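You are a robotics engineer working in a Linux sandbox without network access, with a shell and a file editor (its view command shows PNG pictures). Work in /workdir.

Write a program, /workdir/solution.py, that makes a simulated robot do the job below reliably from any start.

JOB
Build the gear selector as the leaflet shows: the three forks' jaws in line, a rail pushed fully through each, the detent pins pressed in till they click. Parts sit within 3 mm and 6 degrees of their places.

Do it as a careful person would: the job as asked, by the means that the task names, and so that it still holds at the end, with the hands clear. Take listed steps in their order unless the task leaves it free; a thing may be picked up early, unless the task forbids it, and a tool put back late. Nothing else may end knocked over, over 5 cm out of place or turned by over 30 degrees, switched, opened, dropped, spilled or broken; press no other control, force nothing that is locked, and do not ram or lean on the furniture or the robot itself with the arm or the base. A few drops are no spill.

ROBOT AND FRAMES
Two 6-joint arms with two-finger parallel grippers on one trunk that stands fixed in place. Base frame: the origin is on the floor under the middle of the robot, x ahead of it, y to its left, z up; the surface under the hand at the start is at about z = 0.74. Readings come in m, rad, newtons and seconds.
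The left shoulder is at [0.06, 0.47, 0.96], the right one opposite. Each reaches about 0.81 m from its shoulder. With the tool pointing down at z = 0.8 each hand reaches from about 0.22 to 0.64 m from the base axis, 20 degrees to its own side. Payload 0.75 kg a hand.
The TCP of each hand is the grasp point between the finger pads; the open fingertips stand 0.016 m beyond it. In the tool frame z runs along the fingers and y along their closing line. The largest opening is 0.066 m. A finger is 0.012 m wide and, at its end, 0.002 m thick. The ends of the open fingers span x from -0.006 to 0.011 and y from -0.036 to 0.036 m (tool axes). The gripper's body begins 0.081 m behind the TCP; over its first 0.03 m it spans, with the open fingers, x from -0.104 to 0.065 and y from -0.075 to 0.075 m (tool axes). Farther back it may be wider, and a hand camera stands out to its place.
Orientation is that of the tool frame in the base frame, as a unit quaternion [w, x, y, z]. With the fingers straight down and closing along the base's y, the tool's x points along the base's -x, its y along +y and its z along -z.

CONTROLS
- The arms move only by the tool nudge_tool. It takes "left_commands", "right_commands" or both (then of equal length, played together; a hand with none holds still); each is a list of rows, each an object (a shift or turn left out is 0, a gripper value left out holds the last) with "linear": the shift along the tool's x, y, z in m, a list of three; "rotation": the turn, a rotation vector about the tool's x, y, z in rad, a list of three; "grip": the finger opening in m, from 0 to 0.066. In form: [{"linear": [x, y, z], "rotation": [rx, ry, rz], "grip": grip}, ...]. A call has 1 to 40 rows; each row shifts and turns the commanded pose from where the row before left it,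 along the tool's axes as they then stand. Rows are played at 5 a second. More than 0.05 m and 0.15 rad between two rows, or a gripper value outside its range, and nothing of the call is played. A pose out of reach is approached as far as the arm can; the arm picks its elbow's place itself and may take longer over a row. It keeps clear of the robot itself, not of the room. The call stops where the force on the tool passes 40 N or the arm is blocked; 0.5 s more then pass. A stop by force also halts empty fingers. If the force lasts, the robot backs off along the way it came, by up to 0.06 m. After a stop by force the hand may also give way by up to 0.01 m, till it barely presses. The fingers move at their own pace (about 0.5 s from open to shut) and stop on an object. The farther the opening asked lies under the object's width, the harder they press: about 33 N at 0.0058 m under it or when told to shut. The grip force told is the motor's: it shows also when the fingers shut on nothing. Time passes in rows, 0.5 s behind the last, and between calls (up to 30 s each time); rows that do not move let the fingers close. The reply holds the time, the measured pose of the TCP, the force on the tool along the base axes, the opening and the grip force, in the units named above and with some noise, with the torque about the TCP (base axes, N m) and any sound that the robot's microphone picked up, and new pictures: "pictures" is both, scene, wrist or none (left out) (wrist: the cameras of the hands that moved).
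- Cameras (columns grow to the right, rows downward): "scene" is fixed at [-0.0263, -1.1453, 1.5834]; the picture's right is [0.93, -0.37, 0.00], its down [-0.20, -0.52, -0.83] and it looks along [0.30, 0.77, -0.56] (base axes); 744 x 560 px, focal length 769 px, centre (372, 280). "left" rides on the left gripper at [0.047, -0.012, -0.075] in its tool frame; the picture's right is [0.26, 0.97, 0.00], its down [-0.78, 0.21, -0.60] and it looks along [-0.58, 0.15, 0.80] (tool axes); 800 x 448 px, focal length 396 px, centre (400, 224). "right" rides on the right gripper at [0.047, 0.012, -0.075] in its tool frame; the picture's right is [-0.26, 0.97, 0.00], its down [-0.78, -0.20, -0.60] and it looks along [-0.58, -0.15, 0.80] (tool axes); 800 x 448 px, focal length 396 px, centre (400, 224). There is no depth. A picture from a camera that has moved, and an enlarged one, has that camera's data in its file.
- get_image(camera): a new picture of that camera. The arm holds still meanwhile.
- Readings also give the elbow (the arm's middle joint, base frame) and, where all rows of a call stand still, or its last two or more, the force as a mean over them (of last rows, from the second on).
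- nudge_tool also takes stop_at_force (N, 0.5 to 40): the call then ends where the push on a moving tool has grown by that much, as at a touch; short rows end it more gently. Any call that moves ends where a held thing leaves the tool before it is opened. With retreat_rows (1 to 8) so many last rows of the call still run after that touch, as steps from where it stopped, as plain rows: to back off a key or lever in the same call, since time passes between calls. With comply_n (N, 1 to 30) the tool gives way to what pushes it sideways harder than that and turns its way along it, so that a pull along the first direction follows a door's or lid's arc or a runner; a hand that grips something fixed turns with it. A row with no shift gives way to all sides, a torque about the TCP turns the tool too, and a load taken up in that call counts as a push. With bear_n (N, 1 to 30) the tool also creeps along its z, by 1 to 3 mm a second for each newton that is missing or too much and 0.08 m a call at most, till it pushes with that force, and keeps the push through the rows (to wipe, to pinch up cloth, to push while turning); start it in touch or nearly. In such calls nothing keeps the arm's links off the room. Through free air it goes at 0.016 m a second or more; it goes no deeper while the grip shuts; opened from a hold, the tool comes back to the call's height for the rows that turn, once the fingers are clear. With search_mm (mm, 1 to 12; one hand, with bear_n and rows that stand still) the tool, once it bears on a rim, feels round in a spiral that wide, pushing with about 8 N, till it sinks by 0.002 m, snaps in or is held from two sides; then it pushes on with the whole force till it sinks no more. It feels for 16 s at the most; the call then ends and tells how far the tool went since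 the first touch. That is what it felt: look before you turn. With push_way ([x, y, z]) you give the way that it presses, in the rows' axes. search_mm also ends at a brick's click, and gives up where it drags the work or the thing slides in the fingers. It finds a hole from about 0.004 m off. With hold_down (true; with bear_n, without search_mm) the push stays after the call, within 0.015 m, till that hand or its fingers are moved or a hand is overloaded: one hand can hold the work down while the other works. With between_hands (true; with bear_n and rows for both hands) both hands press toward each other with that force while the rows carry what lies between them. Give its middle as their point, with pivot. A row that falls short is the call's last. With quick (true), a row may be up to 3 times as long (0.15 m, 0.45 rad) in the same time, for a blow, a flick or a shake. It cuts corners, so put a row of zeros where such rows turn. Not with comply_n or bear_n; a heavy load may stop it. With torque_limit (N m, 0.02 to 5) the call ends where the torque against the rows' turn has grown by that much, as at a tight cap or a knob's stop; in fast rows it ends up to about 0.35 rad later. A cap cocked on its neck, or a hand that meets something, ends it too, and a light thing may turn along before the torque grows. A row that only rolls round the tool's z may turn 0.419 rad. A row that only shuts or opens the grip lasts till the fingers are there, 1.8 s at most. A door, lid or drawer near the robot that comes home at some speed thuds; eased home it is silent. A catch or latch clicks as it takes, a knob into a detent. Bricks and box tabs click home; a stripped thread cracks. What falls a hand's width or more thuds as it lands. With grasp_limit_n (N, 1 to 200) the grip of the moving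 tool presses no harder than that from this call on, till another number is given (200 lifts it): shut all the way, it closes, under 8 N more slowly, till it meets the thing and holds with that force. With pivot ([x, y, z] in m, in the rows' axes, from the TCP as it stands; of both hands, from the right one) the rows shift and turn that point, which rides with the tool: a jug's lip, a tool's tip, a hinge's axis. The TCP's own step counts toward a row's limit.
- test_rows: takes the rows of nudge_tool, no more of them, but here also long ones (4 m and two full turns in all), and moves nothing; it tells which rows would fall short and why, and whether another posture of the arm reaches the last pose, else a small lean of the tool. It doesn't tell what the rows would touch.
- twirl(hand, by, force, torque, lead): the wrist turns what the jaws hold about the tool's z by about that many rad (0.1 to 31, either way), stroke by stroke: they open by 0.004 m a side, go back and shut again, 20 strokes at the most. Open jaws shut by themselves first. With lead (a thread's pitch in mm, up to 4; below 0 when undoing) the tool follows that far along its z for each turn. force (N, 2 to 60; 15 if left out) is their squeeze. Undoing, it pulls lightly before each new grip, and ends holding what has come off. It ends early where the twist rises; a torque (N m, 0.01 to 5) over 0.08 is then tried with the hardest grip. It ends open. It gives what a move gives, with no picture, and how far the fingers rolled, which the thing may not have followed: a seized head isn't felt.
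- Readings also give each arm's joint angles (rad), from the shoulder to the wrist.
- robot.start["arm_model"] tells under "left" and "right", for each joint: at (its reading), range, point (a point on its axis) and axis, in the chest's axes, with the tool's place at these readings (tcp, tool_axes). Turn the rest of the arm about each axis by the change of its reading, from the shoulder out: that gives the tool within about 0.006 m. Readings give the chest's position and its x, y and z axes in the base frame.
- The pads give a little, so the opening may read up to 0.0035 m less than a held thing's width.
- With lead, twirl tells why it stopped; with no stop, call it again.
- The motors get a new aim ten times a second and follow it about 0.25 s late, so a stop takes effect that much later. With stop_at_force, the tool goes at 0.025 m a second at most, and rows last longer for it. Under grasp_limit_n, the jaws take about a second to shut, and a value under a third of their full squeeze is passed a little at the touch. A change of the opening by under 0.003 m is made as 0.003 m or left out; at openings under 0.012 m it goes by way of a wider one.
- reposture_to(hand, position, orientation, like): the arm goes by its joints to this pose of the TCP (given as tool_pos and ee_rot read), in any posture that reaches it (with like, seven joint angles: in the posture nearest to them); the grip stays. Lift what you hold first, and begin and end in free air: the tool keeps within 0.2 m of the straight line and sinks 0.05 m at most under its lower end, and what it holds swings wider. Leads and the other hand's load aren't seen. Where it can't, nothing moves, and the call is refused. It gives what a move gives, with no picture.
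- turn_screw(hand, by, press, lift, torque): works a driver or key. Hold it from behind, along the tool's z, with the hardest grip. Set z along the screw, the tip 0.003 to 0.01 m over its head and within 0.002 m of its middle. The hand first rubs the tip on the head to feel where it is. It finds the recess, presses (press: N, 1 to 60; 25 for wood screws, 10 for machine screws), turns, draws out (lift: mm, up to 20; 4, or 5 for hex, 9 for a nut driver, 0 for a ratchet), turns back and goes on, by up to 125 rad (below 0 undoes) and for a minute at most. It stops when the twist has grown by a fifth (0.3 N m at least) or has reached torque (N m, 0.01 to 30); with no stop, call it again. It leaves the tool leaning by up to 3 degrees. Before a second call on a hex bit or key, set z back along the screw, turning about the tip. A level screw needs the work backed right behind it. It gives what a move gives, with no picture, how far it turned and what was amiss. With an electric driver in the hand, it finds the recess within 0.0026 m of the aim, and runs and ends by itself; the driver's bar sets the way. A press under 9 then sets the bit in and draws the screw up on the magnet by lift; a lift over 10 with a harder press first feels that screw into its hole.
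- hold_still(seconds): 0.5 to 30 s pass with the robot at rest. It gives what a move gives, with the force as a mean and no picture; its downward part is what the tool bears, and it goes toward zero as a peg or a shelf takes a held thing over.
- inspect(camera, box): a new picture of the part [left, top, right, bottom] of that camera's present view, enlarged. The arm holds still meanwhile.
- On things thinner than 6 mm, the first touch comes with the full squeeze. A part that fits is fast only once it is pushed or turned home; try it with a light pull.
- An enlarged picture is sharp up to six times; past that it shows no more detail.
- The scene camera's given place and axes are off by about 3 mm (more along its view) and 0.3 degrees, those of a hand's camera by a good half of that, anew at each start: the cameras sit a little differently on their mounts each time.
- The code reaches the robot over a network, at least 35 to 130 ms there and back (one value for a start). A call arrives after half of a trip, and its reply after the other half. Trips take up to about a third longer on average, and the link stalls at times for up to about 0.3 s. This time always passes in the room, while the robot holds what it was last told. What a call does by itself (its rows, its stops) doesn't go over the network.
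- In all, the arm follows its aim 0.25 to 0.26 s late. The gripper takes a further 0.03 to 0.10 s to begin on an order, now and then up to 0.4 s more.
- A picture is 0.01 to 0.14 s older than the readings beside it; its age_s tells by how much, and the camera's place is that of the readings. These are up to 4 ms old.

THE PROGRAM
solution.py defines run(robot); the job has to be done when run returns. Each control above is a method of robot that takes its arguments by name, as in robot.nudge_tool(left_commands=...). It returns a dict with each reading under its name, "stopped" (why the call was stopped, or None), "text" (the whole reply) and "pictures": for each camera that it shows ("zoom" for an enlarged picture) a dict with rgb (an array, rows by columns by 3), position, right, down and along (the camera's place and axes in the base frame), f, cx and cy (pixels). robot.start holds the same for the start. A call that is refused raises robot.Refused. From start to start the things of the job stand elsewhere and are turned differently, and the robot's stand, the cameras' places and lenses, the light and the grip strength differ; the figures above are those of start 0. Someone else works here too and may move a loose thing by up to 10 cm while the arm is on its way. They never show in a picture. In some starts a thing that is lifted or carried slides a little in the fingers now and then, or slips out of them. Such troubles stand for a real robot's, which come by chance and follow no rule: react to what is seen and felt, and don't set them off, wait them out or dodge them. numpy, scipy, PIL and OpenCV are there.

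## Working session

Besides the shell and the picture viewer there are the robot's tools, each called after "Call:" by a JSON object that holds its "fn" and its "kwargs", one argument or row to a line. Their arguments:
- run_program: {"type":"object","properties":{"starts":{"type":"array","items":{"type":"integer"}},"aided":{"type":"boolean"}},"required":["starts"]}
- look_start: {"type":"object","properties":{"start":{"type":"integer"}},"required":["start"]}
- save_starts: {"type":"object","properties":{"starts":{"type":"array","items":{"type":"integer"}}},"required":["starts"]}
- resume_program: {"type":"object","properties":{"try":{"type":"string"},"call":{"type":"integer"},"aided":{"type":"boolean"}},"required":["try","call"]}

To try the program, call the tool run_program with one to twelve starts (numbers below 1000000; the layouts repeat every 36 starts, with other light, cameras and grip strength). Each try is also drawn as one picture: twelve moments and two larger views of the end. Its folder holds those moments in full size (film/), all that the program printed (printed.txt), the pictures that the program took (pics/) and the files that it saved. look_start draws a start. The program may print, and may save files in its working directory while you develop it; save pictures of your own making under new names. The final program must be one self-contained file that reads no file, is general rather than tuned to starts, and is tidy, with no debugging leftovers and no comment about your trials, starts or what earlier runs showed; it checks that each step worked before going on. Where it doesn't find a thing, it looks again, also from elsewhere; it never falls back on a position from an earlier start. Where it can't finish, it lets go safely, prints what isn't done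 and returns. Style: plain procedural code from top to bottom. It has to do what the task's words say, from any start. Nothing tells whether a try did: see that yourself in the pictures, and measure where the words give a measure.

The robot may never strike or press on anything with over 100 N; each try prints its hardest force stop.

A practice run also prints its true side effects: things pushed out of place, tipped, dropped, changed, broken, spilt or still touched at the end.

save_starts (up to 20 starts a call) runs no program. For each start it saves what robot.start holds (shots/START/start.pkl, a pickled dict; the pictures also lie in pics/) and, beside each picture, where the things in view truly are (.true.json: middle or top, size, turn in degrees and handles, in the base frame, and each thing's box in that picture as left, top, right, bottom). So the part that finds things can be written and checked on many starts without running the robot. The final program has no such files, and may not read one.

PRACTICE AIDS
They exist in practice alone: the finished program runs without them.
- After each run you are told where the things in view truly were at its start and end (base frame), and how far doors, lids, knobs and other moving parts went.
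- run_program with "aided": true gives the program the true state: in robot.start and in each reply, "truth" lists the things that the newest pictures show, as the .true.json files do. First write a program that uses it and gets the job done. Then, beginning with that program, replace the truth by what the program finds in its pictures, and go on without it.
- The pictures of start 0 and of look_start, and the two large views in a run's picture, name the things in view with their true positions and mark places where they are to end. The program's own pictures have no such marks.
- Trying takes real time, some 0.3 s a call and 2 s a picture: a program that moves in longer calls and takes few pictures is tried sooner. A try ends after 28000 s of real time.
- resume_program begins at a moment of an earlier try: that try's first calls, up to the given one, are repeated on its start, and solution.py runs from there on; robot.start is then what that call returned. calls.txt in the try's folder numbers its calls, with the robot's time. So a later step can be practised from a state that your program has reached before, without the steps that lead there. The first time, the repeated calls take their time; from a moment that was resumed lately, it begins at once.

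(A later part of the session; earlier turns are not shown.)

```bash
cd /workdir; cat src/50_paths.py; cat dev/dv.py
```

```text
# ------------------------------------------------------------------------------------------------- paths

ROOM = np.concatenate([box(-500, 1500, -1500, 1500, 600, BENCH_HEIGHT), box(-500, 175, -700, 700, 600, 835),
                       box(900, 1100, -1500, 1500, 600, 2000)])
LEAFLET_GUESS = box(560, 900, -550, 550, BENCH_HEIGHT, BENCH_HEIGHT + 280)


def balls(boxes, margin):
    """Balls (x, y, z, radius) that fill boxes and reach a margin beyond them."""
    out = []
    for b in boxes:
        least = b[4].min()
        ranges = [np.linspace(least - half, half - least, int(np.ceil(half / least - 0.2))) for half in b[4]]
        out += [np.r_[b[3] + np.array(spot) @ b[:3], 1.15 * least + margin] for spot in product(*ranges)]
    return np.array(out)


HAND_BALLS = balls(HAND_BOXES, 5)
FOREARM_BALLS = balls(LINK_BOXES[2], 12)


@cache
def finger_balls(opening):
    """Points on the fingers' skin, each with the margin that it is to keep."""
    out = []
    for z in (16, 12, 8, 3, -3, -10, -18, -27, -36, -46, -58, -70):
        x0, x1, inner, outer = finger_section(z)
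        out += [(x, side * (opening / 2 + y), z, 1.0 + (16 - z) / 25)
                for x in np.linspace(x0, x1, 3 if z > -15 else 5) for y in (inner, outer) for side in (-1, 1)]
    return np.array(out)


def obstacles(hand, *ignored):
    """The boxes that a hand has to keep out of, the bench aside."""
    other = arm_boxes(OTHER[hand])
    other[:, 4] += 20
    own_base = carry_boxes(S.base @ pose(SHOULDER[hand]), LINK_BOXES[0])
    parts = [carry_boxes(part.T, MODELS[part.kind].boxes) for part in S.parts
             if not any(part is p for p in ignored + (S.arm[hand].held,))]
    return np.concatenate([FIXTURES.boxes, carry_boxes(S.base, ROOM[1:]), leaflet_boxes(), other, own_base] + parts)


AMPLE = 45.0


def room_for(frames, spheres, boxes):
    """How far balls given in each of these frames keep from the boxes; counted only till it is ample."""
    points = carry(frames, spheres[:, :3])
    reach = spheres[:, 3].max() + AMPLE
    low, high = points.min(1) - reach, points.max(1) + reach
    extent = (abs(boxes[:, :3]) * boxes[:, 4, :, None]).sum(1)
    near = ((boxes[:, 3] + extent > low[:, None]) & (boxes[:, 3] - extent < high[:, None])).all(2)
    return np.array([min(AMPLE, (box_distance(p, boxes[n]) - spheres[:, 3]).min()) if n.any() else AMPLE
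                     for p, n in zip(points, near)])


def clearance(hand, Q, opening, boxes, load=None):
    """The least spare room of the arm, and of the balls of its load, over some postures; below 0 is unsafe."""
    _, upper, fore, _, tool = (S.base @ T for T in links(hand, np.atleast_2d(Q)))
    checks = [(tool, finger_balls(opening)), (tool, HAND_BALLS), (fore, FOREARM_BALLS)] + ([] if load is None else [(tool, load)])
    least = AMPLE
    for frames, spheres in checks:
        least = min(least, room_for(frames, spheres, boxes).min())
        if least < -8:
            return least
    front = np.concatenate([HAND_BALLS[HAND_BALLS[:, 2] > -130]] + ([] if load is None else [load + (0, 0, 0, 12)]))
    for link, own in ((upper, LINK_BOXES[1]), (fore, LINK_BOXES[2])):
        if room_for(inv(link) @ tool, front, own).min() < 0:
            return min(least, -1.0)
    return least


def load_balls(kind, grasp):
    """The balls, in the tool frame, of a part that the tool holds at this pose in the part's frame."""
    return balls(carry_boxes(inv(grasp), MODELS[kind].boxes), 0)


def lowest(hand, Q, load):
    """The height over the bench of the lowest point of the hand and its load."""
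    spheres = np.concatenate([HAND_BALLS, [(3, 0, 16, 7)]] + ([] if load is None else [load]))
    return (carry(tool_pose(hand, np.atleast_2d(Q)), spheres[:, :3])[..., 2] - spheres[:, 3]).min(1)


def headroom():
    """How high the hands keep on their way: over any fork while one isn't known."""
    return 135.0 if missing("cranked fork", "straight fork") else 55.0


def find_route(hand, goal, opening):
    """Postures from the present one to the goal between which straight joint moves are free."""
    start, held = posture(hand), S.arm[hand].held
    boxes, load = obstacles(hand), None if held is None else load_balls(held.kind, held.grasp)
    ends = [(tool_pose(hand, q)[:3, 3], max(clearance(hand, q, opening, boxes, load), -5), lowest(hand, q, load)) for q in (start, goal)]
    nodes, random = [start, goal], np.random.default_rng(0)
    for q, rise in product((start, goal, (start + goal) / 2), (50, 110, 190)):
        nodes += [posture_for(hand, shift(z=rise) @ tool_pose(hand, q)), posture_for(hand, tool_pose(hand, q) @ shift(z=-rise)),
                  q - np.array([0, rise / 450, 0, 0, 0, 0])]
    nodes.append(READY * (JOINT_SIGN[hand][0], 1, 1, 1, 1, 1))
    verdicts = {}

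    def free(i, j):
        if (i, j) not in verdicts:
            Q = joint_steps(hand, [nodes[i], nodes[j]], 14.0)
            places = tool_pose(hand, Q)[:, :3, 3]
            wanted, height = np.full(len(Q), margin), np.full(len(Q), headroom())
            for place, room, low in ends:
                wanted = np.minimum(wanted, room - 2 + 0.2 * np.maximum(norm(places - place, axis=1) - 10, 0))
                height = np.minimum(height, low - 3 + 0.3 * norm(places - place, axis=1))
            order = np.argsort(abs(np.arange(len(Q)) - len(Q) / 2))
            verdicts[i, j] = ((lowest(hand, Q, load) >= height).all()
                              and all(clearance(hand, Q[k], opening, boxes, load) >= wanted[k] for k in order))
        return verdicts[i, j]

    for margin in (38.0, 28.0, 28.0, 18.0, 18.0, 10.0):
        nodes = nodes[:2] + [q for q in nodes[2:] if in_range(hand, q) and clearance(hand, q, opening, boxes, load) > 12]
        verdicts.clear()
        queue, reached = [(0.0, 0.0, [0])], set()
        while queue:
            _, cost, route = heapq.heappop(queue)
            if route[-1] in reached or (len(route) > 1 and not free(route[-2], route[-1])):
                continue
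            if route[-1] == 1:
                return [nodes[k] for k in route]
            reached.add(route[-1])
            for k in set(range(len(nodes))) - reached:
                further = cost + joint_distance(nodes[route[-1]], nodes[k]) + 0.1
                heapq.heappush(queue, (further + joint_distance(nodes[k], goal), further, route + [k]))
        nodes += [start + random.random() * (goal - start) + random.normal((0, -0.3, 0, 0, 0, 0), 0.35) for _ in range(20)]
    raise Trouble(f"no free way for the {hand} arm")


READY = np.array([0.2, -0.4, 1.9, 0, 1.3, 0])


def joint_distance(a, b):
    return norm((a - b) * (1.5, 1.5, 1.2, 0.6, 0.6, 0.4), axis=-1)


def travel(hand, goal, grip=None):
    """Goes to a true posture through free air."""
    arm = S.arm[hand]
    if not arm.synced:
        reposture(hand, arm.reading)
    route = find_route(hand, goal, round(max(arm.opening, grip or 0)))
    arm.trim = np.eye(4)
    follow(hand, joint_steps(hand, route), grip)
    if abs(posture(hand) - goal).max() > 0.06:
        reposture(hand, goal - S.errors[JOINT_ERRORS[hand]])


def park(hand):
    goal = S.arm[hand].parked + S.errors[JOINT_ERRORS[hand]]
    if joint_distance(posture(hand), goal) > 0.3:
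        travel(hand, goal)


def park_both():
    """Parks the arms in whichever order their ways are free."""
    with suppress(Trouble):
        park("left")
    park("right")
    park("left")


def blocked_for(hand, points):
    """Which points, given in the frame of a hand's camera, are out of its picture or behind its open fingers."""
    picture = S.robot.start["pictures"][hand]
    grid = np.stack(np.meshgrid(np.arange(-1, 1.01, 0.04), np.arange(-0.6, 0.61, 0.04), [1.0], indexing="ij"), -1)[:, :, 0]
    fingers = finger_boxes(FULLY_OPEN)
    fingers[:, 4] += 4
    blocked = hidden(carry(S.mount[hand], 200 * grid.reshape(-1, 3)), S.mount[hand][:3, 3], fingers).reshape(grid.shape[:2])
    blocked |= (abs(grid[..., :2]) * picture["f"] > np.array([picture["cx"], picture["cy"]]) - 25).any(-1)
    cells = np.clip((points[..., :2] / np.maximum(points[..., 2:], 1) - grid[0, 0, :2]) / 0.04 + 0.5, 0, np.array(blocked.shape) - 1).astype(int)
    return blocked[cells[..., 0], cells[..., 1]]


def find_viewpoint(hand, points, distance, wish, shun, keep_off, but):
    """A posture in which the hand's camera sees the points, from near the wished side and across the shunned line."""
    slants, bearings = np.array([(0, 0)] + list(product(np.arange(18, 73, 18) * DEG, np.arange(16) * 22.5 * DEG))).T
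    rays = pose(points.mean(0)) @ turn(2, bearings) @ turn(1, np.pi + slants) @ shift(z=-distance)
    screens = np.concatenate([arm_boxes(OTHER[hand]), all_screens(but)])
    unseen = np.array([hidden(points + 3 * unit(eye - points), eye, screens) for eye in rays[:, :3, 3]])
    aims = np.concatenate([turn(2, np.arange(18) * 20 * DEG) @ turn(0, tilt * DEG) for tilt in (-9, -19)])
    cameras = rays[:, None] @ aims
    unseen = (unseen[:, None] | blocked_for(hand, carry(inv(cameras), points))).mean(-1)
    Q = posture_for(hand, cameras @ inv(S.mount[hand]))
    costs = (3 * norm(rays[:, :3, 2] + unit(wish), axis=1) * norm(wish) + 4 * (rays[:, :3, 2] @ shun) ** 2)[:, None] + 8 * unseen
    costs += joint_distance(Q, READY * (0, 1, 1, 1, 1, 1) + Q * (1, 0, 0, 0, 0, 0)) + 0.3 * joint_distance(Q, posture(hand))
    useful = in_range(hand, Q) & (unseen < 0.75)
    boxes = np.concatenate([obstacles(hand), *keep_off])
    for q in Q[useful][np.argsort(costs[useful])]:
        if lowest(hand, q, None) > headroom() and clearance(hand, q, FULLY_OPEN, boxes) > 32:
            return q
    return None


def look_at(hand, points, distance, wish=NOTHING, shun=NOTHING, keep_off=(), but=None):
    """Brings the empty hand's camera to bear on some points, and tells whether it could."""
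    for farther in (1, 1.35):
        goal = find_viewpoint(hand, np.atleast_2d(points).astype(float), farther * distance, np.asarray(wish, float), shun, keep_off, but)
        if goal is not None:
            travel(hand, goal, FULLY_OPEN)
            return True
    return False


import sys,pickle,json,glob,time,os
sys.path.insert(0,'/workdir/dev')
import numpy as np, cv2
import main as M
from main import *
from vis import mont
np.set_printoptions(linewidth=200,suppress=True,precision=2)
def start_of(n): return pickle.load(open(f'/workdir/shots/{n%36}/start.pkl','rb'))
def truth_of(n):
    out={}
    for f in glob.glob(f'/workdir/shots/{n%36}/pics/*.true.json'):
        for t in json.load(open(f))['things']: out[(t['name'],)+tuple(t['centre'])]=t
    return list(out.values())
def origin_of(n):
    c=min((t['centre'] for t in truth_of(n) if t['name']=='cranked fork'),key=lambda c:c[0])
    return np.array([c[0]*1e3-85,c[1]*1e3-235.5,740])
def draw(view,items,sc=1,occl=True):
    im=cv2.resize(view.rgb,None,fx=sc,fy=sc,interpolation=cv2.INTER_CUBIC)
    for model,T in items:
        sh=shown_edges(model,T,view,view.arms if occl else None)
        for p,w in zip(sh.pixels,sh.weight): cv2.circle(im,tuple(int(a) for a in np.round((p*sc-.5)*8)),8,(255,0,0) if w==1 else (0,80,255),-1,cv2.LINE_AA,3)
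    return im
def drawboxes(im,view,boxes,col=(255,255,0),sc=1):
    for b in boxes:
        C=np.array([b[3]+(np.array(s)*b[4])@b[:3] for s in product((-1,1),repeat=3)]); u,z=project(view,C)
        for i in range(8):
            for k in(1,2,4):
                if i&k==0 and z[i]>5 and z[i|k]>5: cv2.line(im,tuple(int(a) for a in u[i]*sc),tuple(int(a) for a in u[i|k]*sc),col,1,cv2.LINE_AA)
    return im
class Rec:
    def __init__(s,robot):
        s._r=robot; s.start=robot.start; s.Refused=robot.Refused; s.calls=[]; s._n=0; s._f=open('rec2.pkl','wb')
        pickle.dump(dict(s.start,pictures={c:dict(p,rgb=cv2.imencode('.png',p['rgb'])[1]) for c,p in (s.start.get('pictures') or {}).items()}),s._f)
    def _put(s,name,k,r):
        if isinstance(r,dict):
            pics={}
            for c,p in (r.get('pictures') or {}).items(): pics[c]=dict(p,rgb=s._n); s._n+=1
            r=dict(r,pictures=pics)
        pickle.dump((len(s.calls),name,k,r),s._f); s._f.flush(); s.calls.append(None)
    def __getattr__(s,name):
        def f(**k):
            try: r=getattr(s._r,name)(**k)
            except s.Refused as e: s._put(name,k,e.args); raise
            s._put(name,k,r); return r
        return f
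    def save(s): s._f.close()
def load_rec(run):
    d=rundir(run)
    if os.path.exists(d+'/rec.pkl'): return pickle.load(open(d+'/rec.pkl','rb'))
    f=open(d+'/rec2.pkl','rb'); start=pickle.load(f); calls=[]
    files=sorted((p for p in glob.glob(d+'/pics/*.png') if not os.path.basename(p).startswith('000_')),key=lambda p:int(os.path.basename(p).split('_')[0]))
    while True:
        try: i,n,k,r=pickle.load(f)
        except EOFError: break
        calls+=[('',{},None)]*(i-len(calls))+[(n,k,r)]
    pics=[p for _,_,r in calls if isinstance(r,dict) for p in r['pictures'].values()]
    for p,name in zip(pics,files[len(files)-len(pics):]): p['rgb']=name
    return dict(start=start,calls=calls,extra=None)
class End(BaseException): pass
def unpk(r): return dict(r,pictures={c:dict(p,rgb=cv2.imread(p['rgb'])[...,::-1].copy() if isinstance(p['rgb'],str) else cv2.imdecode(p['rgb'],1)) for c,p in r['pictures'].items()})
def rundir(run): return sorted(glob.glob(f'/workdir/runs/{run}*'))[-1]
class Replay:
    class Refused(Exception): pass
    def __init__(s,run=None,stop=None,start=None):
        if start is not None: s.start=start; return
        d=load_rec(run); s.start=unpk(d['start']); s.calls=d['calls']; s.i=0; s.stop=stop or len(s.calls); s.extra=d['extra']; s.n=int(rundir(run).split('start')[-1])
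    def __getattr__(s,name):
        def f(**k):
            if s.i>=s.stop or s.calls[s.i][0]!=name: raise End(s.i,name)
            r=s.calls[s.i][2]; s.i+=1
            if not isinstance(r,dict): raise s.Refused(*r)
            return unpk(r)
        return f
def ncall(): return len(getattr(S.robot,'calls',[])) if 'i' not in vars(S.robot) else S.robot.i
D6=np.array([1,1,1,57.3,57.3,57.3])
def verbose():
    if hasattr(M,'_v'): return
    M._v=1
    def patch(name,after=None,before=None):
        f=getattr(M,name)
        def g(*a,**k):
            fr=sys._getframe(1); pre=before(fr,*a,**k) if before else None
            try: r=f(*a,**k)
            except Trouble as e:
                if not hasattr(e,'told'): e.told=1; LOG('TROUBLE in',name,ncall(),e)
                raise
            if after: after(fr,pre,r,*a,**k)
            return r
        setattr(M,name,g)
    def loc(fr,T0,v,*a,**k):
        d=to_twist(inv(T0)@v.T); LOG('  view call',ncall()-1,v.camera,'q %.2f n %d'%(v.quality,v.count),'corr %.1fmm %.2fdeg'%(norm(d[:3]),norm(d[3:])/DEG))
    patch('localise',loc,lambda fr,v,**k: predict_camera(v)[0])
    def st(fr,pre,r,hand,*a,**k):
        L=fr.f_locals
        if fr.f_code.co_name=='creep': logstep(hand,L['end'],L['way'],L['key'],L['behind'],LAST[0])
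        else: LOG('    stir',ncall()-1,(carry(tool_pose(hand),L['key'])-L['start']).round(1),np.round(LAST[0][hand+'_ft_force']))
    patch('steer',st)
    patch('lean_on',lambda fr,pre,r,h,key,f: LOG('    lean',ncall()-1,carry(tool_pose(h),key).round(1),'F',S.arm[h].force.round(),'lag',((S.arm[h].reading-S.arm[h].aim)*1e3).round(),'q',(S.arm[h].reading*1e3).round()))
    def nt(fr,pre,r,*a):
        LAST[0]=r
        if sound(r): LOG('  SOUND',ncall()-1,sound(r))
    patch('note',nt)
    def snap(fr,*a):
        if isinstance(S.robot,Rec): pickle.dump({k:v for k,v in vars(S).items() if k!='robot'},open('snap%d.pkl'%ncall(),'wb'))
    patch('work_on',None,snap); patch('take_up_play',lambda fr,pre,r,*a: ncall()>pre and LOG('    play taken up'),lambda *a: ncall())
    def fp(fr,pre,r,kind,T,views,belief,but=None,*a,**k):
        who=fr.f_code.co_name
        if who=='<genexpr>': who=fr.f_back.f_code.co_name
        if who in('refit','measure_held'):
            d=to_twist(inv(but.T)@r.T) if who=='refit' else to_twist(inv(tool_pose(fr.f_locals['hand']))@r.T@but.grasp)
            LOG(' ',who,ncall(),kind,'q %.2f n %d doubt %.2f'%(r.quality,r.count,doubt_about(but,r.information+belief)[0]),(d*D6).round(1),' '.join('%s%.2f'%(v.camera[0],f/max(s,1)) for v,f,s in zip(views,r.found,r.sought)))
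        if who=='check_bench' and r.quality<0.75*but.plain: LOG('  bench',kind,'q %.2f n %d was %.2f'%(r.quality,r.count,but.plain))
    patch('fit_part',fp)
    patch('survey',lambda *a,**k: inventory(),lambda *a,**k: LOG('SURVEY',ncall()))
    patch('make_move',None,lambda fr,m: LOG('MOVE',ncall(),describe(m),'cpu %d'%time.process_time()))
    for n in('push_rail','press_pin'): patch(n,None,lambda fr,*a,n=n: LOG(n.upper(),ncall()))
    def ex(fr,pre,r,part):
        near=min((p for p in PLACES if p.kind==part.kind),key=lambda p: norm(p.T[:3,3]-part.T[:3,3]))
        LOG(' examined',ncall(),part.kind,middle_of(part).round(1),part.T[:3,2].round(3),'short',shortfall(part,near),(part.T[:3,3]-near.T[:3,3]).round(1) if shortfall(part,near) is not None else '')
    patch('examine',ex)
    patch('set_grip',lambda fr,pre,r,hand,o: LOG(' grip',ncall()-1,hand,o,'->',round(r,1)))
    patch('creep',lambda fr,pre,r,*a,**k: LOG(' crept',ncall()-1,fr.f_code.co_name,'left %.1f'%r))
    patch('feel_in',lambda fr,pre,r,h,w: LOG(' felt',ncall()-1,LAST[0]['stopped'],[l for l in LAST[0]['text'].split('\n') if 'since the' in l],S.arm[h].force.round()))
    for n in('work_on','lay_down','tidy_up','take_hold','set_down','check_bench'): patch(n)
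def gated(robot):
    import fcntl,ctypes
    f=open('/workdir/tmp/gate%d'%(os.getpid()%5),'w'); fcntl.flock(f,fcntl.LOCK_EX)
    M.begin(robot); M.survey(M.get_bearings()); f.close()
    import gc; gc.collect(); ctypes.CDLL('libc.so.6').malloc_trim(0)
    M.assemble(); M.finish()
VIEWS=[]; LAST=[None]
LOGF=[None]
def LOG(*a):
    if LOGF[0] is None: print(*a)
    else: print(*a,file=LOGF[0],flush=True)
def wrap(body):
    def run(robot):
        open('main_used.py','w').write(open(M.__file__).read()); r=Rec(robot); LOGF[0]=open('log.txt','w'); verbose(); VIEWS.clear()
        try: body(r)
        finally: r.save()
    return run
def resumed(run,call,then=None):
    def body(robot):
        S.__dict__.update(pickle.load(open(rundir(run)+'/snap%d.pkl'%call,'rb'))); S.robot=robot; robot.start=unpk(load_rec(run)['start']); robot.calls+=[('',{},None)]*call
        for p in S.parts: p.relayed=getattr(p,'relayed',False); p.handy=getattr(p,'handy',False)
        S.clicked=False; S.doubted=getattr(S,'doubted',[]); S.started=True
        (then or M.assemble)()
    return wrap(body)
def replay(body,run,stop=None,quiet=False):
    r=Replay(run,stop); VIEWS.clear()
    verbose()
    if quiet: LOGF[0]=open(os.devnull,'w')
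    try: body(r)
    except End as e: print('replay ended',e.args)
    LOGF[0]=None
    return r
def truth_parts(things,origin):
    out=[]
    for t in things:
        c=np.array(t['centre'])*1e3-origin; yaw=t['yaw']*DEG; d=np.array([np.cos(yaw),np.sin(yaw),0]); n=t['name']
        if n=='cranked fork': out.append(Record(kind=n,T=pose(c)@turn(2,yaw+np.pi/2)@shift(-30.5,0,-55)))
        elif n=='straight fork':
            T=pose(c)@turn(2,yaw+np.pi/2)@shift(z=-55)
            out.append(Record(kind=n,T=T,tilt=t['tilt']))
        elif n=='shift rail':
            if c[2]<8.4: d[2]=0.0145
            out.append(Record(kind='rail',T=along_z(c,-d,np.cross(Z,d))@shift(z=-112.5)))
        elif n=='detent pin': out.append(Record(kind='pin',T=along_z(c,d,np.cross(Z,d))@shift(z=-14)))
    for p in out: p.done=p.clicked=p.exact=p.relayed=p.handy=False; p.plain=0; p.quality=1
    return out
def ortho(v,T,x0,x1,z0,z1,y=0,sc=6,step=5,gamma=0.8):
    a,b=np.meshgrid(np.arange(x0,x1,1/sc),np.arange(z1,z0,-1/sc)); u,_=project(v,carry(T,np.dstack([a,0*a+y,b])))
    im=cv2.remap(np.uint8(255*(v.rgb/255)**gamma),(u[...,0]-.5).astype('f'),(u[...,1]-.5).astype('f'),cv2.INTER_CUBIC)
    for x in range(x0,x1,step):
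        for z in range(z1,z0,-step): cv2.circle(im,((x-x0)*sc,(z1-z)*sc),2 if x%10==0 and z%10==0 else 1,(255,0,0),-1)
    for x in range(x0,x1,10): cv2.putText(im,str(x),((x-x0)*sc,12),0,.45,(255,255,0))
    for z in range(z1,z0,-10): cv2.putText(im,str(z),(0,(z1-z)*sc),0,.45,(255,255,0))
    return im
def load_det(n):
    d=pickle.load(open(f'/workdir/tmp/det{n}.pkl','rb'))
    S.base,S.errors,S.white,S.arm,S.mount=d['base'],d['errors'],d['white'],d['arm'],d['mount']; S.parts=[]; S.leaflet=None
    return d['views'],d['first']
def compare(n,parts=None):
    tp=truth_parts(truth_of(n),origin_of(n)); parts=S.parts if parts is None else parts; out=[]
    mid=lambda p: carry(p.T,MODELS[p.kind].middle)
    used=set()
    for t in tp:
        c=[(norm(mid(p)-mid(t)),k) for k,p in enumerate(parts) if p.kind==t.kind]
        if not c or min(c)[0]>40: out.append('%s MISSING@%s'%(t.kind[:3],mid(t).round())); continue
        d,k=min(c); p=parts[k]; used.add(k)
        ax=2 if MODELS[p.kind].round else 0
        a=np.degrees(np.arccos(np.clip(p.T[:3,ax]@t.T[:3,ax],-1,1)))
        if p.kind=='straight fork': a=min(a,180-a)
        out.append('%s %.1f/%.0f q%.2f'%(t.kind[:3],d,a,p.quality))
    for k,p in enumerate(parts):
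        if k not in used: out.append('EXTRA %s@%s q%.2f'%(p.kind[:3],mid(p).round(),p.quality))
    return ' | '.join(out)
LEAF=pickle.load(open('/workdir/dev/leaf.pkl','rb'))
def true_leaflet(n): return pose(-origin_of(n))@LEAF[n%36]
def views_of(run,stop=None,log=False,hook=None):
    """re-localise every picture of a run, whatever the moves were"""
    d=load_rec(run); begin(Replay(start=unpk(d['start']))); out=[]
    for i,(name,k,r) in enumerate(d['calls'][:stop]):
        if not isinstance(r,dict): continue
        if 'left_opening' in r: note(r)
        if r.get('pictures'):
            r=unpk(r)
            for c,p in r['pictures'].items():
                cam=k['camera'] if c=='zoom' else c
                if S.base is None: v=find_housing(p)
                else:
                    v=make_view(cam,p); T0=v.T; v=M.localise(v); dd=to_twist(inv(T0)@v.T)
                    if log: print(len(out),'call',i,cam,'q %.2f n %d corr %.1fmm %.2fdeg'%(v.quality,v.count,norm(dd[:3]),norm(dd[3:])/DEG))
                v.call=i; out.append(v)
                if hook: hook(v,len(out)-1)
    return out
def fake_state(n):
    """a world with the true parts of layout n, arms parked"""
    begin(Replay(start=start_of(n))); S.base=S.first_base=pose(-origin_of(n)); S.fixes=[]
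    S.parts=truth_parts(truth_of(n),origin_of(n))
    S.leaflet=true_leaflet(n)
    for h in HANDS: S.arm[h].reading=S.arm[h].parked=choose_parking(h)
def describe(m):
    t=m.take.T@m.take.grasp.T; l=m.leave.T@m.leave.grasp.T
    return '%s %s%s c%.1f(%.1f+%.1f) w%d tilt %d/%d'%(m.part.kind[:3],m.take.hand[0],'' if m.station.home else ' RELAY',m.cost,m.take.cost,m.leave.cost,m.take.grasp.width,np.degrees(np.arccos(-t[2,2])),np.degrees(np.arccos(min(1,-l[2,2]))))

def logstep(hand,end,way,key,asked,reply):
    d=carry(tool_pose(hand),key)-carry(end,key); left=-d@way; r=to_twist(tool_pose(hand)@inv(end))[3:]*1e3
    LOG('    step %d behind %.1f left %.1f side'%(ncall()-1,asked,left),(d+left*way).round(1),'rot',r.round(),'F',np.round(reply[hand+'_ft_force'],0),reply['stopped'] or '')
def sound(reply):
    return ' '.join(l for l in reply['text'].split('\n') if 'sound' in l.lower() or 'heard' in l.lower() or 'thud' in l.lower())
def inventory():
    for p in S.parts: LOG('part',p.kind,middle_of(p).round(1),p.T[:3,2].round(2),'%.2f'%p.quality)
def joint_log(run):
    """per nudge/reposture call: (call, hand, aim, reading before, reading after, rows, reply text)"""
    d=load_rec(run); out=[]; cmd={}; rd=read_joints
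    last={h:rd(d['start'],h) for h in HANDS}
    for i,(name,k,r) in enumerate(d['calls']):
        if not isinstance(r,dict): continue
        if name=='reposture_to':
            w,x,y,z=k['orientation']; cmd[k['hand']]=pose(np.array(k['position'])*1e3,Rotation.from_quat([x,y,z,w]).as_matrix())
        if name=='nudge_tool':
            for h in HANDS:
                if h+'_commands' in k and h in cmd:
                    for row in k[h+'_commands']:
                        cmd[h]=cmd[h]@from_twist(np.r_[np.array(row.get('linear',[0,0,0]))*1e3,row.get('rotation',[0,0,0])])
                    if r['stopped'] or 'bear_n' in k: del cmd[h]
                    else: out.append(Record(call=i,hand=h,aim=solve_joints(h,cmd[h]),before=last[h],after=rd(r,h),rows=len(k[h+'_commands']),opening=r[h+'_opening'],t=r['t'],force=np.array(r[h+'_ft_force'])))
        if 'left_opening' in r: last={h:rd(r,h) for h in HANDS}
    return out
def at(run,call):
    """the state of a run at a snapshot, replaying on from there"""
    r=Replay(run); r.i=call; verbose(); S.__dict__.update(pickle.load(open(rundir(run)+'/snap%d.pkl'%call,'rb'))); S.robot=r
    S.doubted=getattr(S,'doubted',[]); return r
```

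```bash
cd /workdir; cat src/60_find.py
```

```text
# ------------------------------------------------------------------------------------- finding the parts

WANTED = {"cranked fork": 2, "straight fork": 1, "rail": 3, "pin": 3}
BENCH_AREA = np.array([(205, -660), (790, 660)])
GOOD_FIT = 0.35
THINNING = {"cranked fork": 3, "straight fork": 3, "rail": 3, "pin": 1}
APART = {"cranked fork": 15 * DEG, "straight fork": 15 * DEG, "rail": 3 * DEG, "pin": 40 * DEG}


def on_bench(points):
    flat = carry(inv(S.base), points)[..., :2]
    return ((flat > BENCH_AREA[0]) & (flat < BENCH_AREA[1])).all(-1)


def rays_down_to(view, pixels, height):
    """Where the rays through pixels come down to a height; far away for those that never do."""
    rays = pixel_rays(view, pixels)
    return view.T[:3, 3] + rays * ((height - view.T[2, 3]) / np.minimum(rays[..., 2], -0.05))[..., None]


def colour_maps(view):
    """Which pixels show the bench and what is on it, and which of those are yellow or black."""
    if view.maps is None:
        grid = np.stack(np.meshgrid(*(np.arange(3, size, 6) for size in view.size)), -1)
        ground = rays_down_to(view, grid, 0).reshape(-1, 3)

        def covered(boxes):
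            cells = hidden(ground + Z, view.T[:3, 3], boxes).reshape(grid.shape[:2]).astype(np.uint8)
            return cv2.resize(cv2.dilate(cells, np.ones((3, 3))), tuple(view.size), interpolation=cv2.INTER_NEAREST) > 0

        free, plate = ~covered(view.arms), covered(FIXTURES.boxes[:1])
        rgb = cv2.GaussianBlur(view.rgb, (0, 0), 1.0) / S.white.get(view.camera, np.ones(3)) + 3
        red, green, blue = rgb.transpose(2, 0, 1)
        bench = free & (green > 1.1 * red) & (green > 0.95 * blue)
        level = np.median(rgb[bench].mean(1)) if bench.any() else 100
        yellow = (np.minimum(red, green) - blue > 0.16 * (red + blue)) & (red > 0.97 * green) & (red > 0.45 * level)
        black = (rgb.mean(2) < 0.75 * level) & (green < 1.14 * red + 2) & ~yellow
        black = cv2.morphologyEx(black.astype(np.uint8), cv2.MORPH_CLOSE, np.ones((4, 4))) > 0
        view.maps = Record(free=free, yellow=yellow & free, black=black & free, plate=plate)
    return view.maps


def balance_white(views):
    """Takes each camera's colour cast from the grey metal of the housing."""
    spots = np.array([(x, y, z) for x in range(-50, 51, 5) for y, z in ((-95, 54.8), (88, 60.1), (-80, FLOOR), (0, FLOOR), (45, FLOOR))])
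    colours = {}
    for view in views:
        pixels, depths = project(view, spots)
        seen = in_picture(view, pixels, depths) & ~hidden(spots, view.T[:3, 3], view.arms)
        colours.setdefault(view.camera, []).extend(view.rgb[tuple(pixels[seen, ::-1].astype(int).T)] + 1.0)
    S.white = {camera: 3 * np.median(found / np.sum(found, 1, keepdims=True), 0) for camera, found in colours.items() if len(found) > 20}


def find_spots(views, colour, size):
    """Places in space at which the views agree on a patch of this colour and about this size, best first."""
    lines, screens = [], all_screens()
    for view in views:
        maps = colour_maps(view)
        mask = getattr(maps, colour) & ~(maps.plate & (colour == "black"))
        _, _, stats, middles = cv2.connectedComponentsWithStats(cv2.morphologyEx(mask.astype(np.uint8), cv2.MORPH_OPEN, np.ones((2, 2))))
        for area, middle in zip(stats[1:, 4], middles[1:] + 0.5):
            line = rays_down_to(view, middle, np.arange(3.0, 130.0, 2.0))
            share = area / (size * view.f / project(view, line)[1]) ** 2
            line = line[on_bench(line) & (share > 0.15) & (share < 3.5)]
            line = line[~hidden(line, view.T[:3, 3], screens)]
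            if len(line):
                lines.append(line)
    if not lines:
        return []
    points = np.concatenate(lines)
    votes = -0.004 * abs(points[:, 2] - 9)
    for view in views:
        maps = colour_maps(view)
        pixels, depths = project(view, points)
        seen = in_picture(view, pixels, depths)
        seen[seen] = ~hidden(points[seen], view.T[:3, 3], screens)
        at = tuple(pixels[seen, ::-1].astype(int).T)
        inside = cv2.distanceTransform(getattr(maps, colour).astype(np.uint8), cv2.DIST_L2, 3)[at] * depths[seen] / view.f
        votes[seen] += maps.free[at] * np.where(inside > 0, 0.5 + np.minimum(1.2 * inside / size, 0.5), -0.7)
    ends = np.cumsum([len(line) for line in lines])
    best = [end - len(line) + votes[end - len(line):end].argmax() for line, end in zip(lines, ends)]
    spots = []
    for k in sorted(best, key=lambda k: -votes[k]):
        if (votes[k] > 0.5 and all(norm(points[k] - spot) > 10 for spot in spots) and box_distance(points[k], screens) > 2.5
                and box_distance(points[k], leaflet_boxes()) > 15):
            spots.append(points[k])
    return spots


def leaflet_boxes():
    return carry_boxes(S.base, LEAFLET_GUESS) if S.leaflet is None else carry_boxes(S.leaflet, LEAFLET.boxes)


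def all_screens(but=None):
    leaflet = [] if S.leaflet is None else [leaflet_boxes()]
    return np.concatenate([FIXTURES.screens, part_screens(but)] + leaflet)


def guesses_for_forks(first, second):
    for kind, crank in (("cranked fork", 38), ("straight fork", 0)):
        for a, b in ((first, second), (second, first))[:1 + bool(crank)]:
            upright = along_z((a + b) / 2, b - a, np.cross(b - a, Z)) @ turn(1, -90 * DEG)
            for roll in np.arange(0, 360, 10) * DEG:
                yield kind, upright @ turn(0, roll) @ shift(-crank, 0, -101)


def guesses_for_pin(spot):
    ways = [(np.cos(a), np.sin(a), rise) for a in np.arange(0, 360, 15) * DEG for rise in (0, -0.3)] + [Z, -Z]
    return [("pin", along_z(spot, way, np.cross(Z, way) + 1e-6 * Y) @ shift(z=-10)) for way in ways]


def guesses_for_rail(spot, tip_heights, bearings=np.arange(0, 360, 1.5) * DEG):
    for a, height in product(bearings, tip_heights):
        way = np.array([np.cos(a), np.sin(a), (height - spot[2]) / 210])
        yield "rail", along_z(spot, way, np.cross(Z, way)) @ shift(z=-KNOB_LENGTH / 2)


def guesses_like(part):
    """Poses that a look from afar can hardly tell from a part's."""
    sight = unit(middle_of(part) - S.scene.T[:3, 3])
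    if part.kind == "pin":
        return guesses_for_pin(middle_of(part))
    if part.kind == "rail":
        knob, tip = carry(part.T, np.outer((KNOB_LENGTH / 2, RAIL_LENGTH), Z))
        bearings = np.arctan2(*(tip - knob)[1::-1]) + np.arange(-9, 9.1, 0.6) * DEG
        return [guess for height, tip_height in ((9, 6), (RACK_HEIGHT, RACK_HEIGHT), (knob[2], 6), (knob[2], tip[2]))
                for guess in guesses_for_rail(knob + sight * (height - knob[2]) / sight[2], [tip_height], bearings)]
    return [(part.kind, pose(a * sight) @ part.T) for a in range(-24, 25, 4)]


def gap_under(kind, T, but=None):
    """How far a part at T is from touching anything; below 0 if it would be inside something."""
    others = [carry_boxes(part.T, MODELS[part.kind].screens) for part in S.parts if part is not but]
    return box_distance(carry(T, MODELS[kind].edges[::3, 0]), np.concatenate([FIXTURES.boxes, carry_boxes(S.base, ROOM[:1])] + others)).min()


def fit_part(kind, T, views, belief, but=None, reaches=(4, 2.5, 1.5, 1.0, 0.8)):
    if MODELS[kind].round:
        belief = belief + np.diag([0, 0, 0, 0, 0, 1e8])
    return fit(MODELS[kind], T, views, belief, all_screens(but), reaches, slack=0.35)


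NUDGES = np.array(list(product(np.arange(-4, 5, 2), np.arange(-4, 5, 2), (-2.5, 0, 2.5))))


def rough_fit(kind, T, views):
    """How well a guess agrees with the views after the best small shift, and the guess so shifted."""
    sparse = Record(edges=MODELS[kind].edges[::THINNING[kind]])
    score, total = 0, 20 / THINNING[kind]
    for view in views:
        shown = shown_edges(sparse, T, view)
        moved = project(view, T[:3, 3] + NUDGES)[0] - project(view, T[:3, 3])[0]
        score = score + agreement(view, shown.pixels + moved[:, None], shown.normals) @ shown.weight
        total += shown.weight.sum()
    return score.max() / total, kind, pose(NUDGES[score.argmax()]) @ T


def best_guess(guesses, spot, views, but=None):
    """Fits the few guesses that agree best with the sharpest views of a spot, and gives the best fit."""
    def sharpness(view):
        pixel, depth = project(view, spot)
        seen = in_picture(view, pixel, depth) and not hidden(spot[None], view.T[:3, 3], np.concatenate([view.arms, screens]))[0]
        return view.f / depth if seen else 0

    screens = all_screens(but)
    sharp = [view for view in sorted(views, key=sharpness, reverse=True)[:6] if sharpness(view) > 0]
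    scored = [rough_fit(kind, T, sharp[:4]) for kind, T in guesses if sharp and carry(T, MODELS[kind].edges[::20, 0])[:, 2].min() > -9]
    fits, tried = [], []
    for score, kind, T in sorted(scored, key=lambda entry: -entry[0]):
        if len(tried) == 5 or score < 0.1 or any(kind == other and norm(to_twist(inv(U) @ T)[3:]) < APART[kind] for other, U in tried):
            continue
        tried.append((kind, T))
        result = fit_part(kind, T, sharp, believe(3, 3, 3, 8, 8, 8), but, (3.5, 2.5, 1.5, 1.0, 0.8))
        part = Record(kind=kind, T=result.T, quality=result.quality, exact=False, relayed=False, handy=False, plain=0)
        part.done = is_in_a_place(part)
        if kind == "rail" and not part.done:  # any long edge looks like a shaft
            part.quality = min(part.quality, 1.2 * fit(KNOB, part.T, sharp, believe(*[0.3] * 6), screens, (1.0, 0.8), 0.35).quality)
        if result.count > 25 and (part.done or abs(gap_under(kind, result.T, but)) < 3.5):
            fits.append(part)
    return max(fits, key=lambda part: part.quality, default=None)


def middle_of(part):
    return carry(part.T, MODELS[part.kind].middle)


def missing(*kinds):
    return sum(WANTED[kind] - sum(part.kind == kind for part in S.parts) for kind in kinds or WANTED)


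def detect_parts(views):
    """Adds the parts that the views show and that aren't known yet."""
    def unexplained(spot):
        return all(box_distance(spot, carry_boxes(part.T, MODELS[part.kind].boxes)) > 4 for part in S.parts)

    def take(candidates):
        for part, spot in sorted((c for c in candidates if c[0] is not None), key=lambda c: -c[0].quality):
            middle = middle_of(part)
            if part.quality > GOOD_FIT and missing(part.kind) and on_bench(middle) and unexplained(spot) and unexplained(middle):
                S.parts.append(part)

    if missing("cranked fork", "straight fork", "pin"):
        yellow = [spot for spot in find_spots(views, "yellow", 16) if unexplained(spot)][:16]
        if missing("cranked fork", "straight fork"):
            take([(best_guess(guesses_for_forks(a, b), (a + b) / 2, views), a) for k, a in enumerate(yellow)
                  for b in yellow[:k] if abs(norm(a - b) - 67) < 6])
        if missing("pin"):
            take([(best_guess(guesses_for_pin(spot), spot, views), spot) for spot in yellow if unexplained(spot) and spot[2] < 80])
    for tip_heights in ((6, RACK_HEIGHT), (32, 42, 56, 72, 90))[:1 + S.started]:
        if missing("rail"):
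            black = [spot for spot in find_spots(views, "black", 21) if unexplained(spot) and spot[2] < 80][:10]
            take([(best_guess(guesses_for_rail(spot, tip_heights), spot, views), spot) for spot in black])


def find_leaflet(views):
    """The pose of the standing leaflet, or None."""
    shifts = np.array([(x, y, 0) for x in np.arange(480, 790, 4.0) for y in np.arange(-450, 451, 4.0)]) @ S.base[:3, :3].T
    best = (0, None)
    for yaw in np.arange(-24, 25, 2) * DEG:
        T, score = S.base @ shift(z=BENCH_HEIGHT) @ turn(2, yaw), 0
        for view, edge in product(views[:1], LEAFLET.edges[::6]):
            points = carry(T, edge[0]) + shifts
            pixels = project(view, points)[0]
            normals = unit(project(view, points + T[:3, :3] @ edge[1])[0] - pixels)[:, ::-1] * (1, -1)
            score = score + agreement(view, pixels, normals)
        if score.max() > best[0]:
            best = (score.max(), pose(shifts[score.argmax()]) @ T)
    result = fit(LEAFLET, best[1], views, believe(20, 20, 0.3, 0.05, 0.05, 5), FIXTURES.screens, (10, 7, 5, 3))
    return result.T if result.quality > GOOD_FIT else None


def times_seen(points, views):
    """In how many views each point shows sharply enough for a part to be found there."""
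    counts = np.zeros(len(points))
    for view in views:
        pixels, depths = project(view, points)
        counts += (in_picture(view, pixels, depths) & (view.f / np.maximum(depths, 1) > 0.75)
                   & ~hidden(points, view.T[:3, 3], np.concatenate([view.arms, all_screens()])))
    return counts


def scene_tiles():
    """Enlarged scene pictures that together show the bench."""
    view = picture_from("scene")
    corners = project(view, carry(S.base, np.array([(x, y, BENCH_HEIGHT + z) for x in (230, 720) for y in (-500, 500) for z in (0, 110)])))[0]
    low, high = np.maximum(corners.min(0), 0), np.minimum(corners.max(0), view.size)
    return [enlarge(view, [*(low + (high - low) * start), *(low + (high - low) * (np.array(start) + 0.55))])
            for start in product((0, 0.45), repeat=2)]


def look_where_unseen(views, tried):
    """A hand's view of the stretch of bench that the views have shown least, if any is left."""
    points = carry(S.base, np.array([(x, y, BENCH_HEIGHT + 10) for x in range(240, 721, 30) for y in range(-540, 541, 30)], float))
    if S.leaflet is not None:
        points = points[box_distance(points, carry_boxes(S.leaflet, LEAFLET.boxes)) > 10]
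    lack = np.maximum(3 - times_seen(points, views), 0) ** 2
    while len(tried) < 16:
        worth = np.exp(-(norm(points[:, None] - points, axis=2) / 110) ** 2) @ lack
        for target in tried:
            worth *= 1 - np.exp(-(norm(points - target, axis=1) / 70) ** 2)
        if worth.max() < 3:
            break
        target = points[worth.argmax()]
        tried.append(target)
        hand = nearer_hand(target)
        park(OTHER[hand])
        if look_at(hand, target, 340, Z + 0.4 * np.array([np.cos(2.4 * len(tried)), np.sin(2.4 * len(tried)), 0])):
            return [picture_from(hand)]
    return []


def nearer_hand(point):
    return min(HANDS, key=lambda hand: norm(carry(S.base, SHOULDER[hand]) - point))
```

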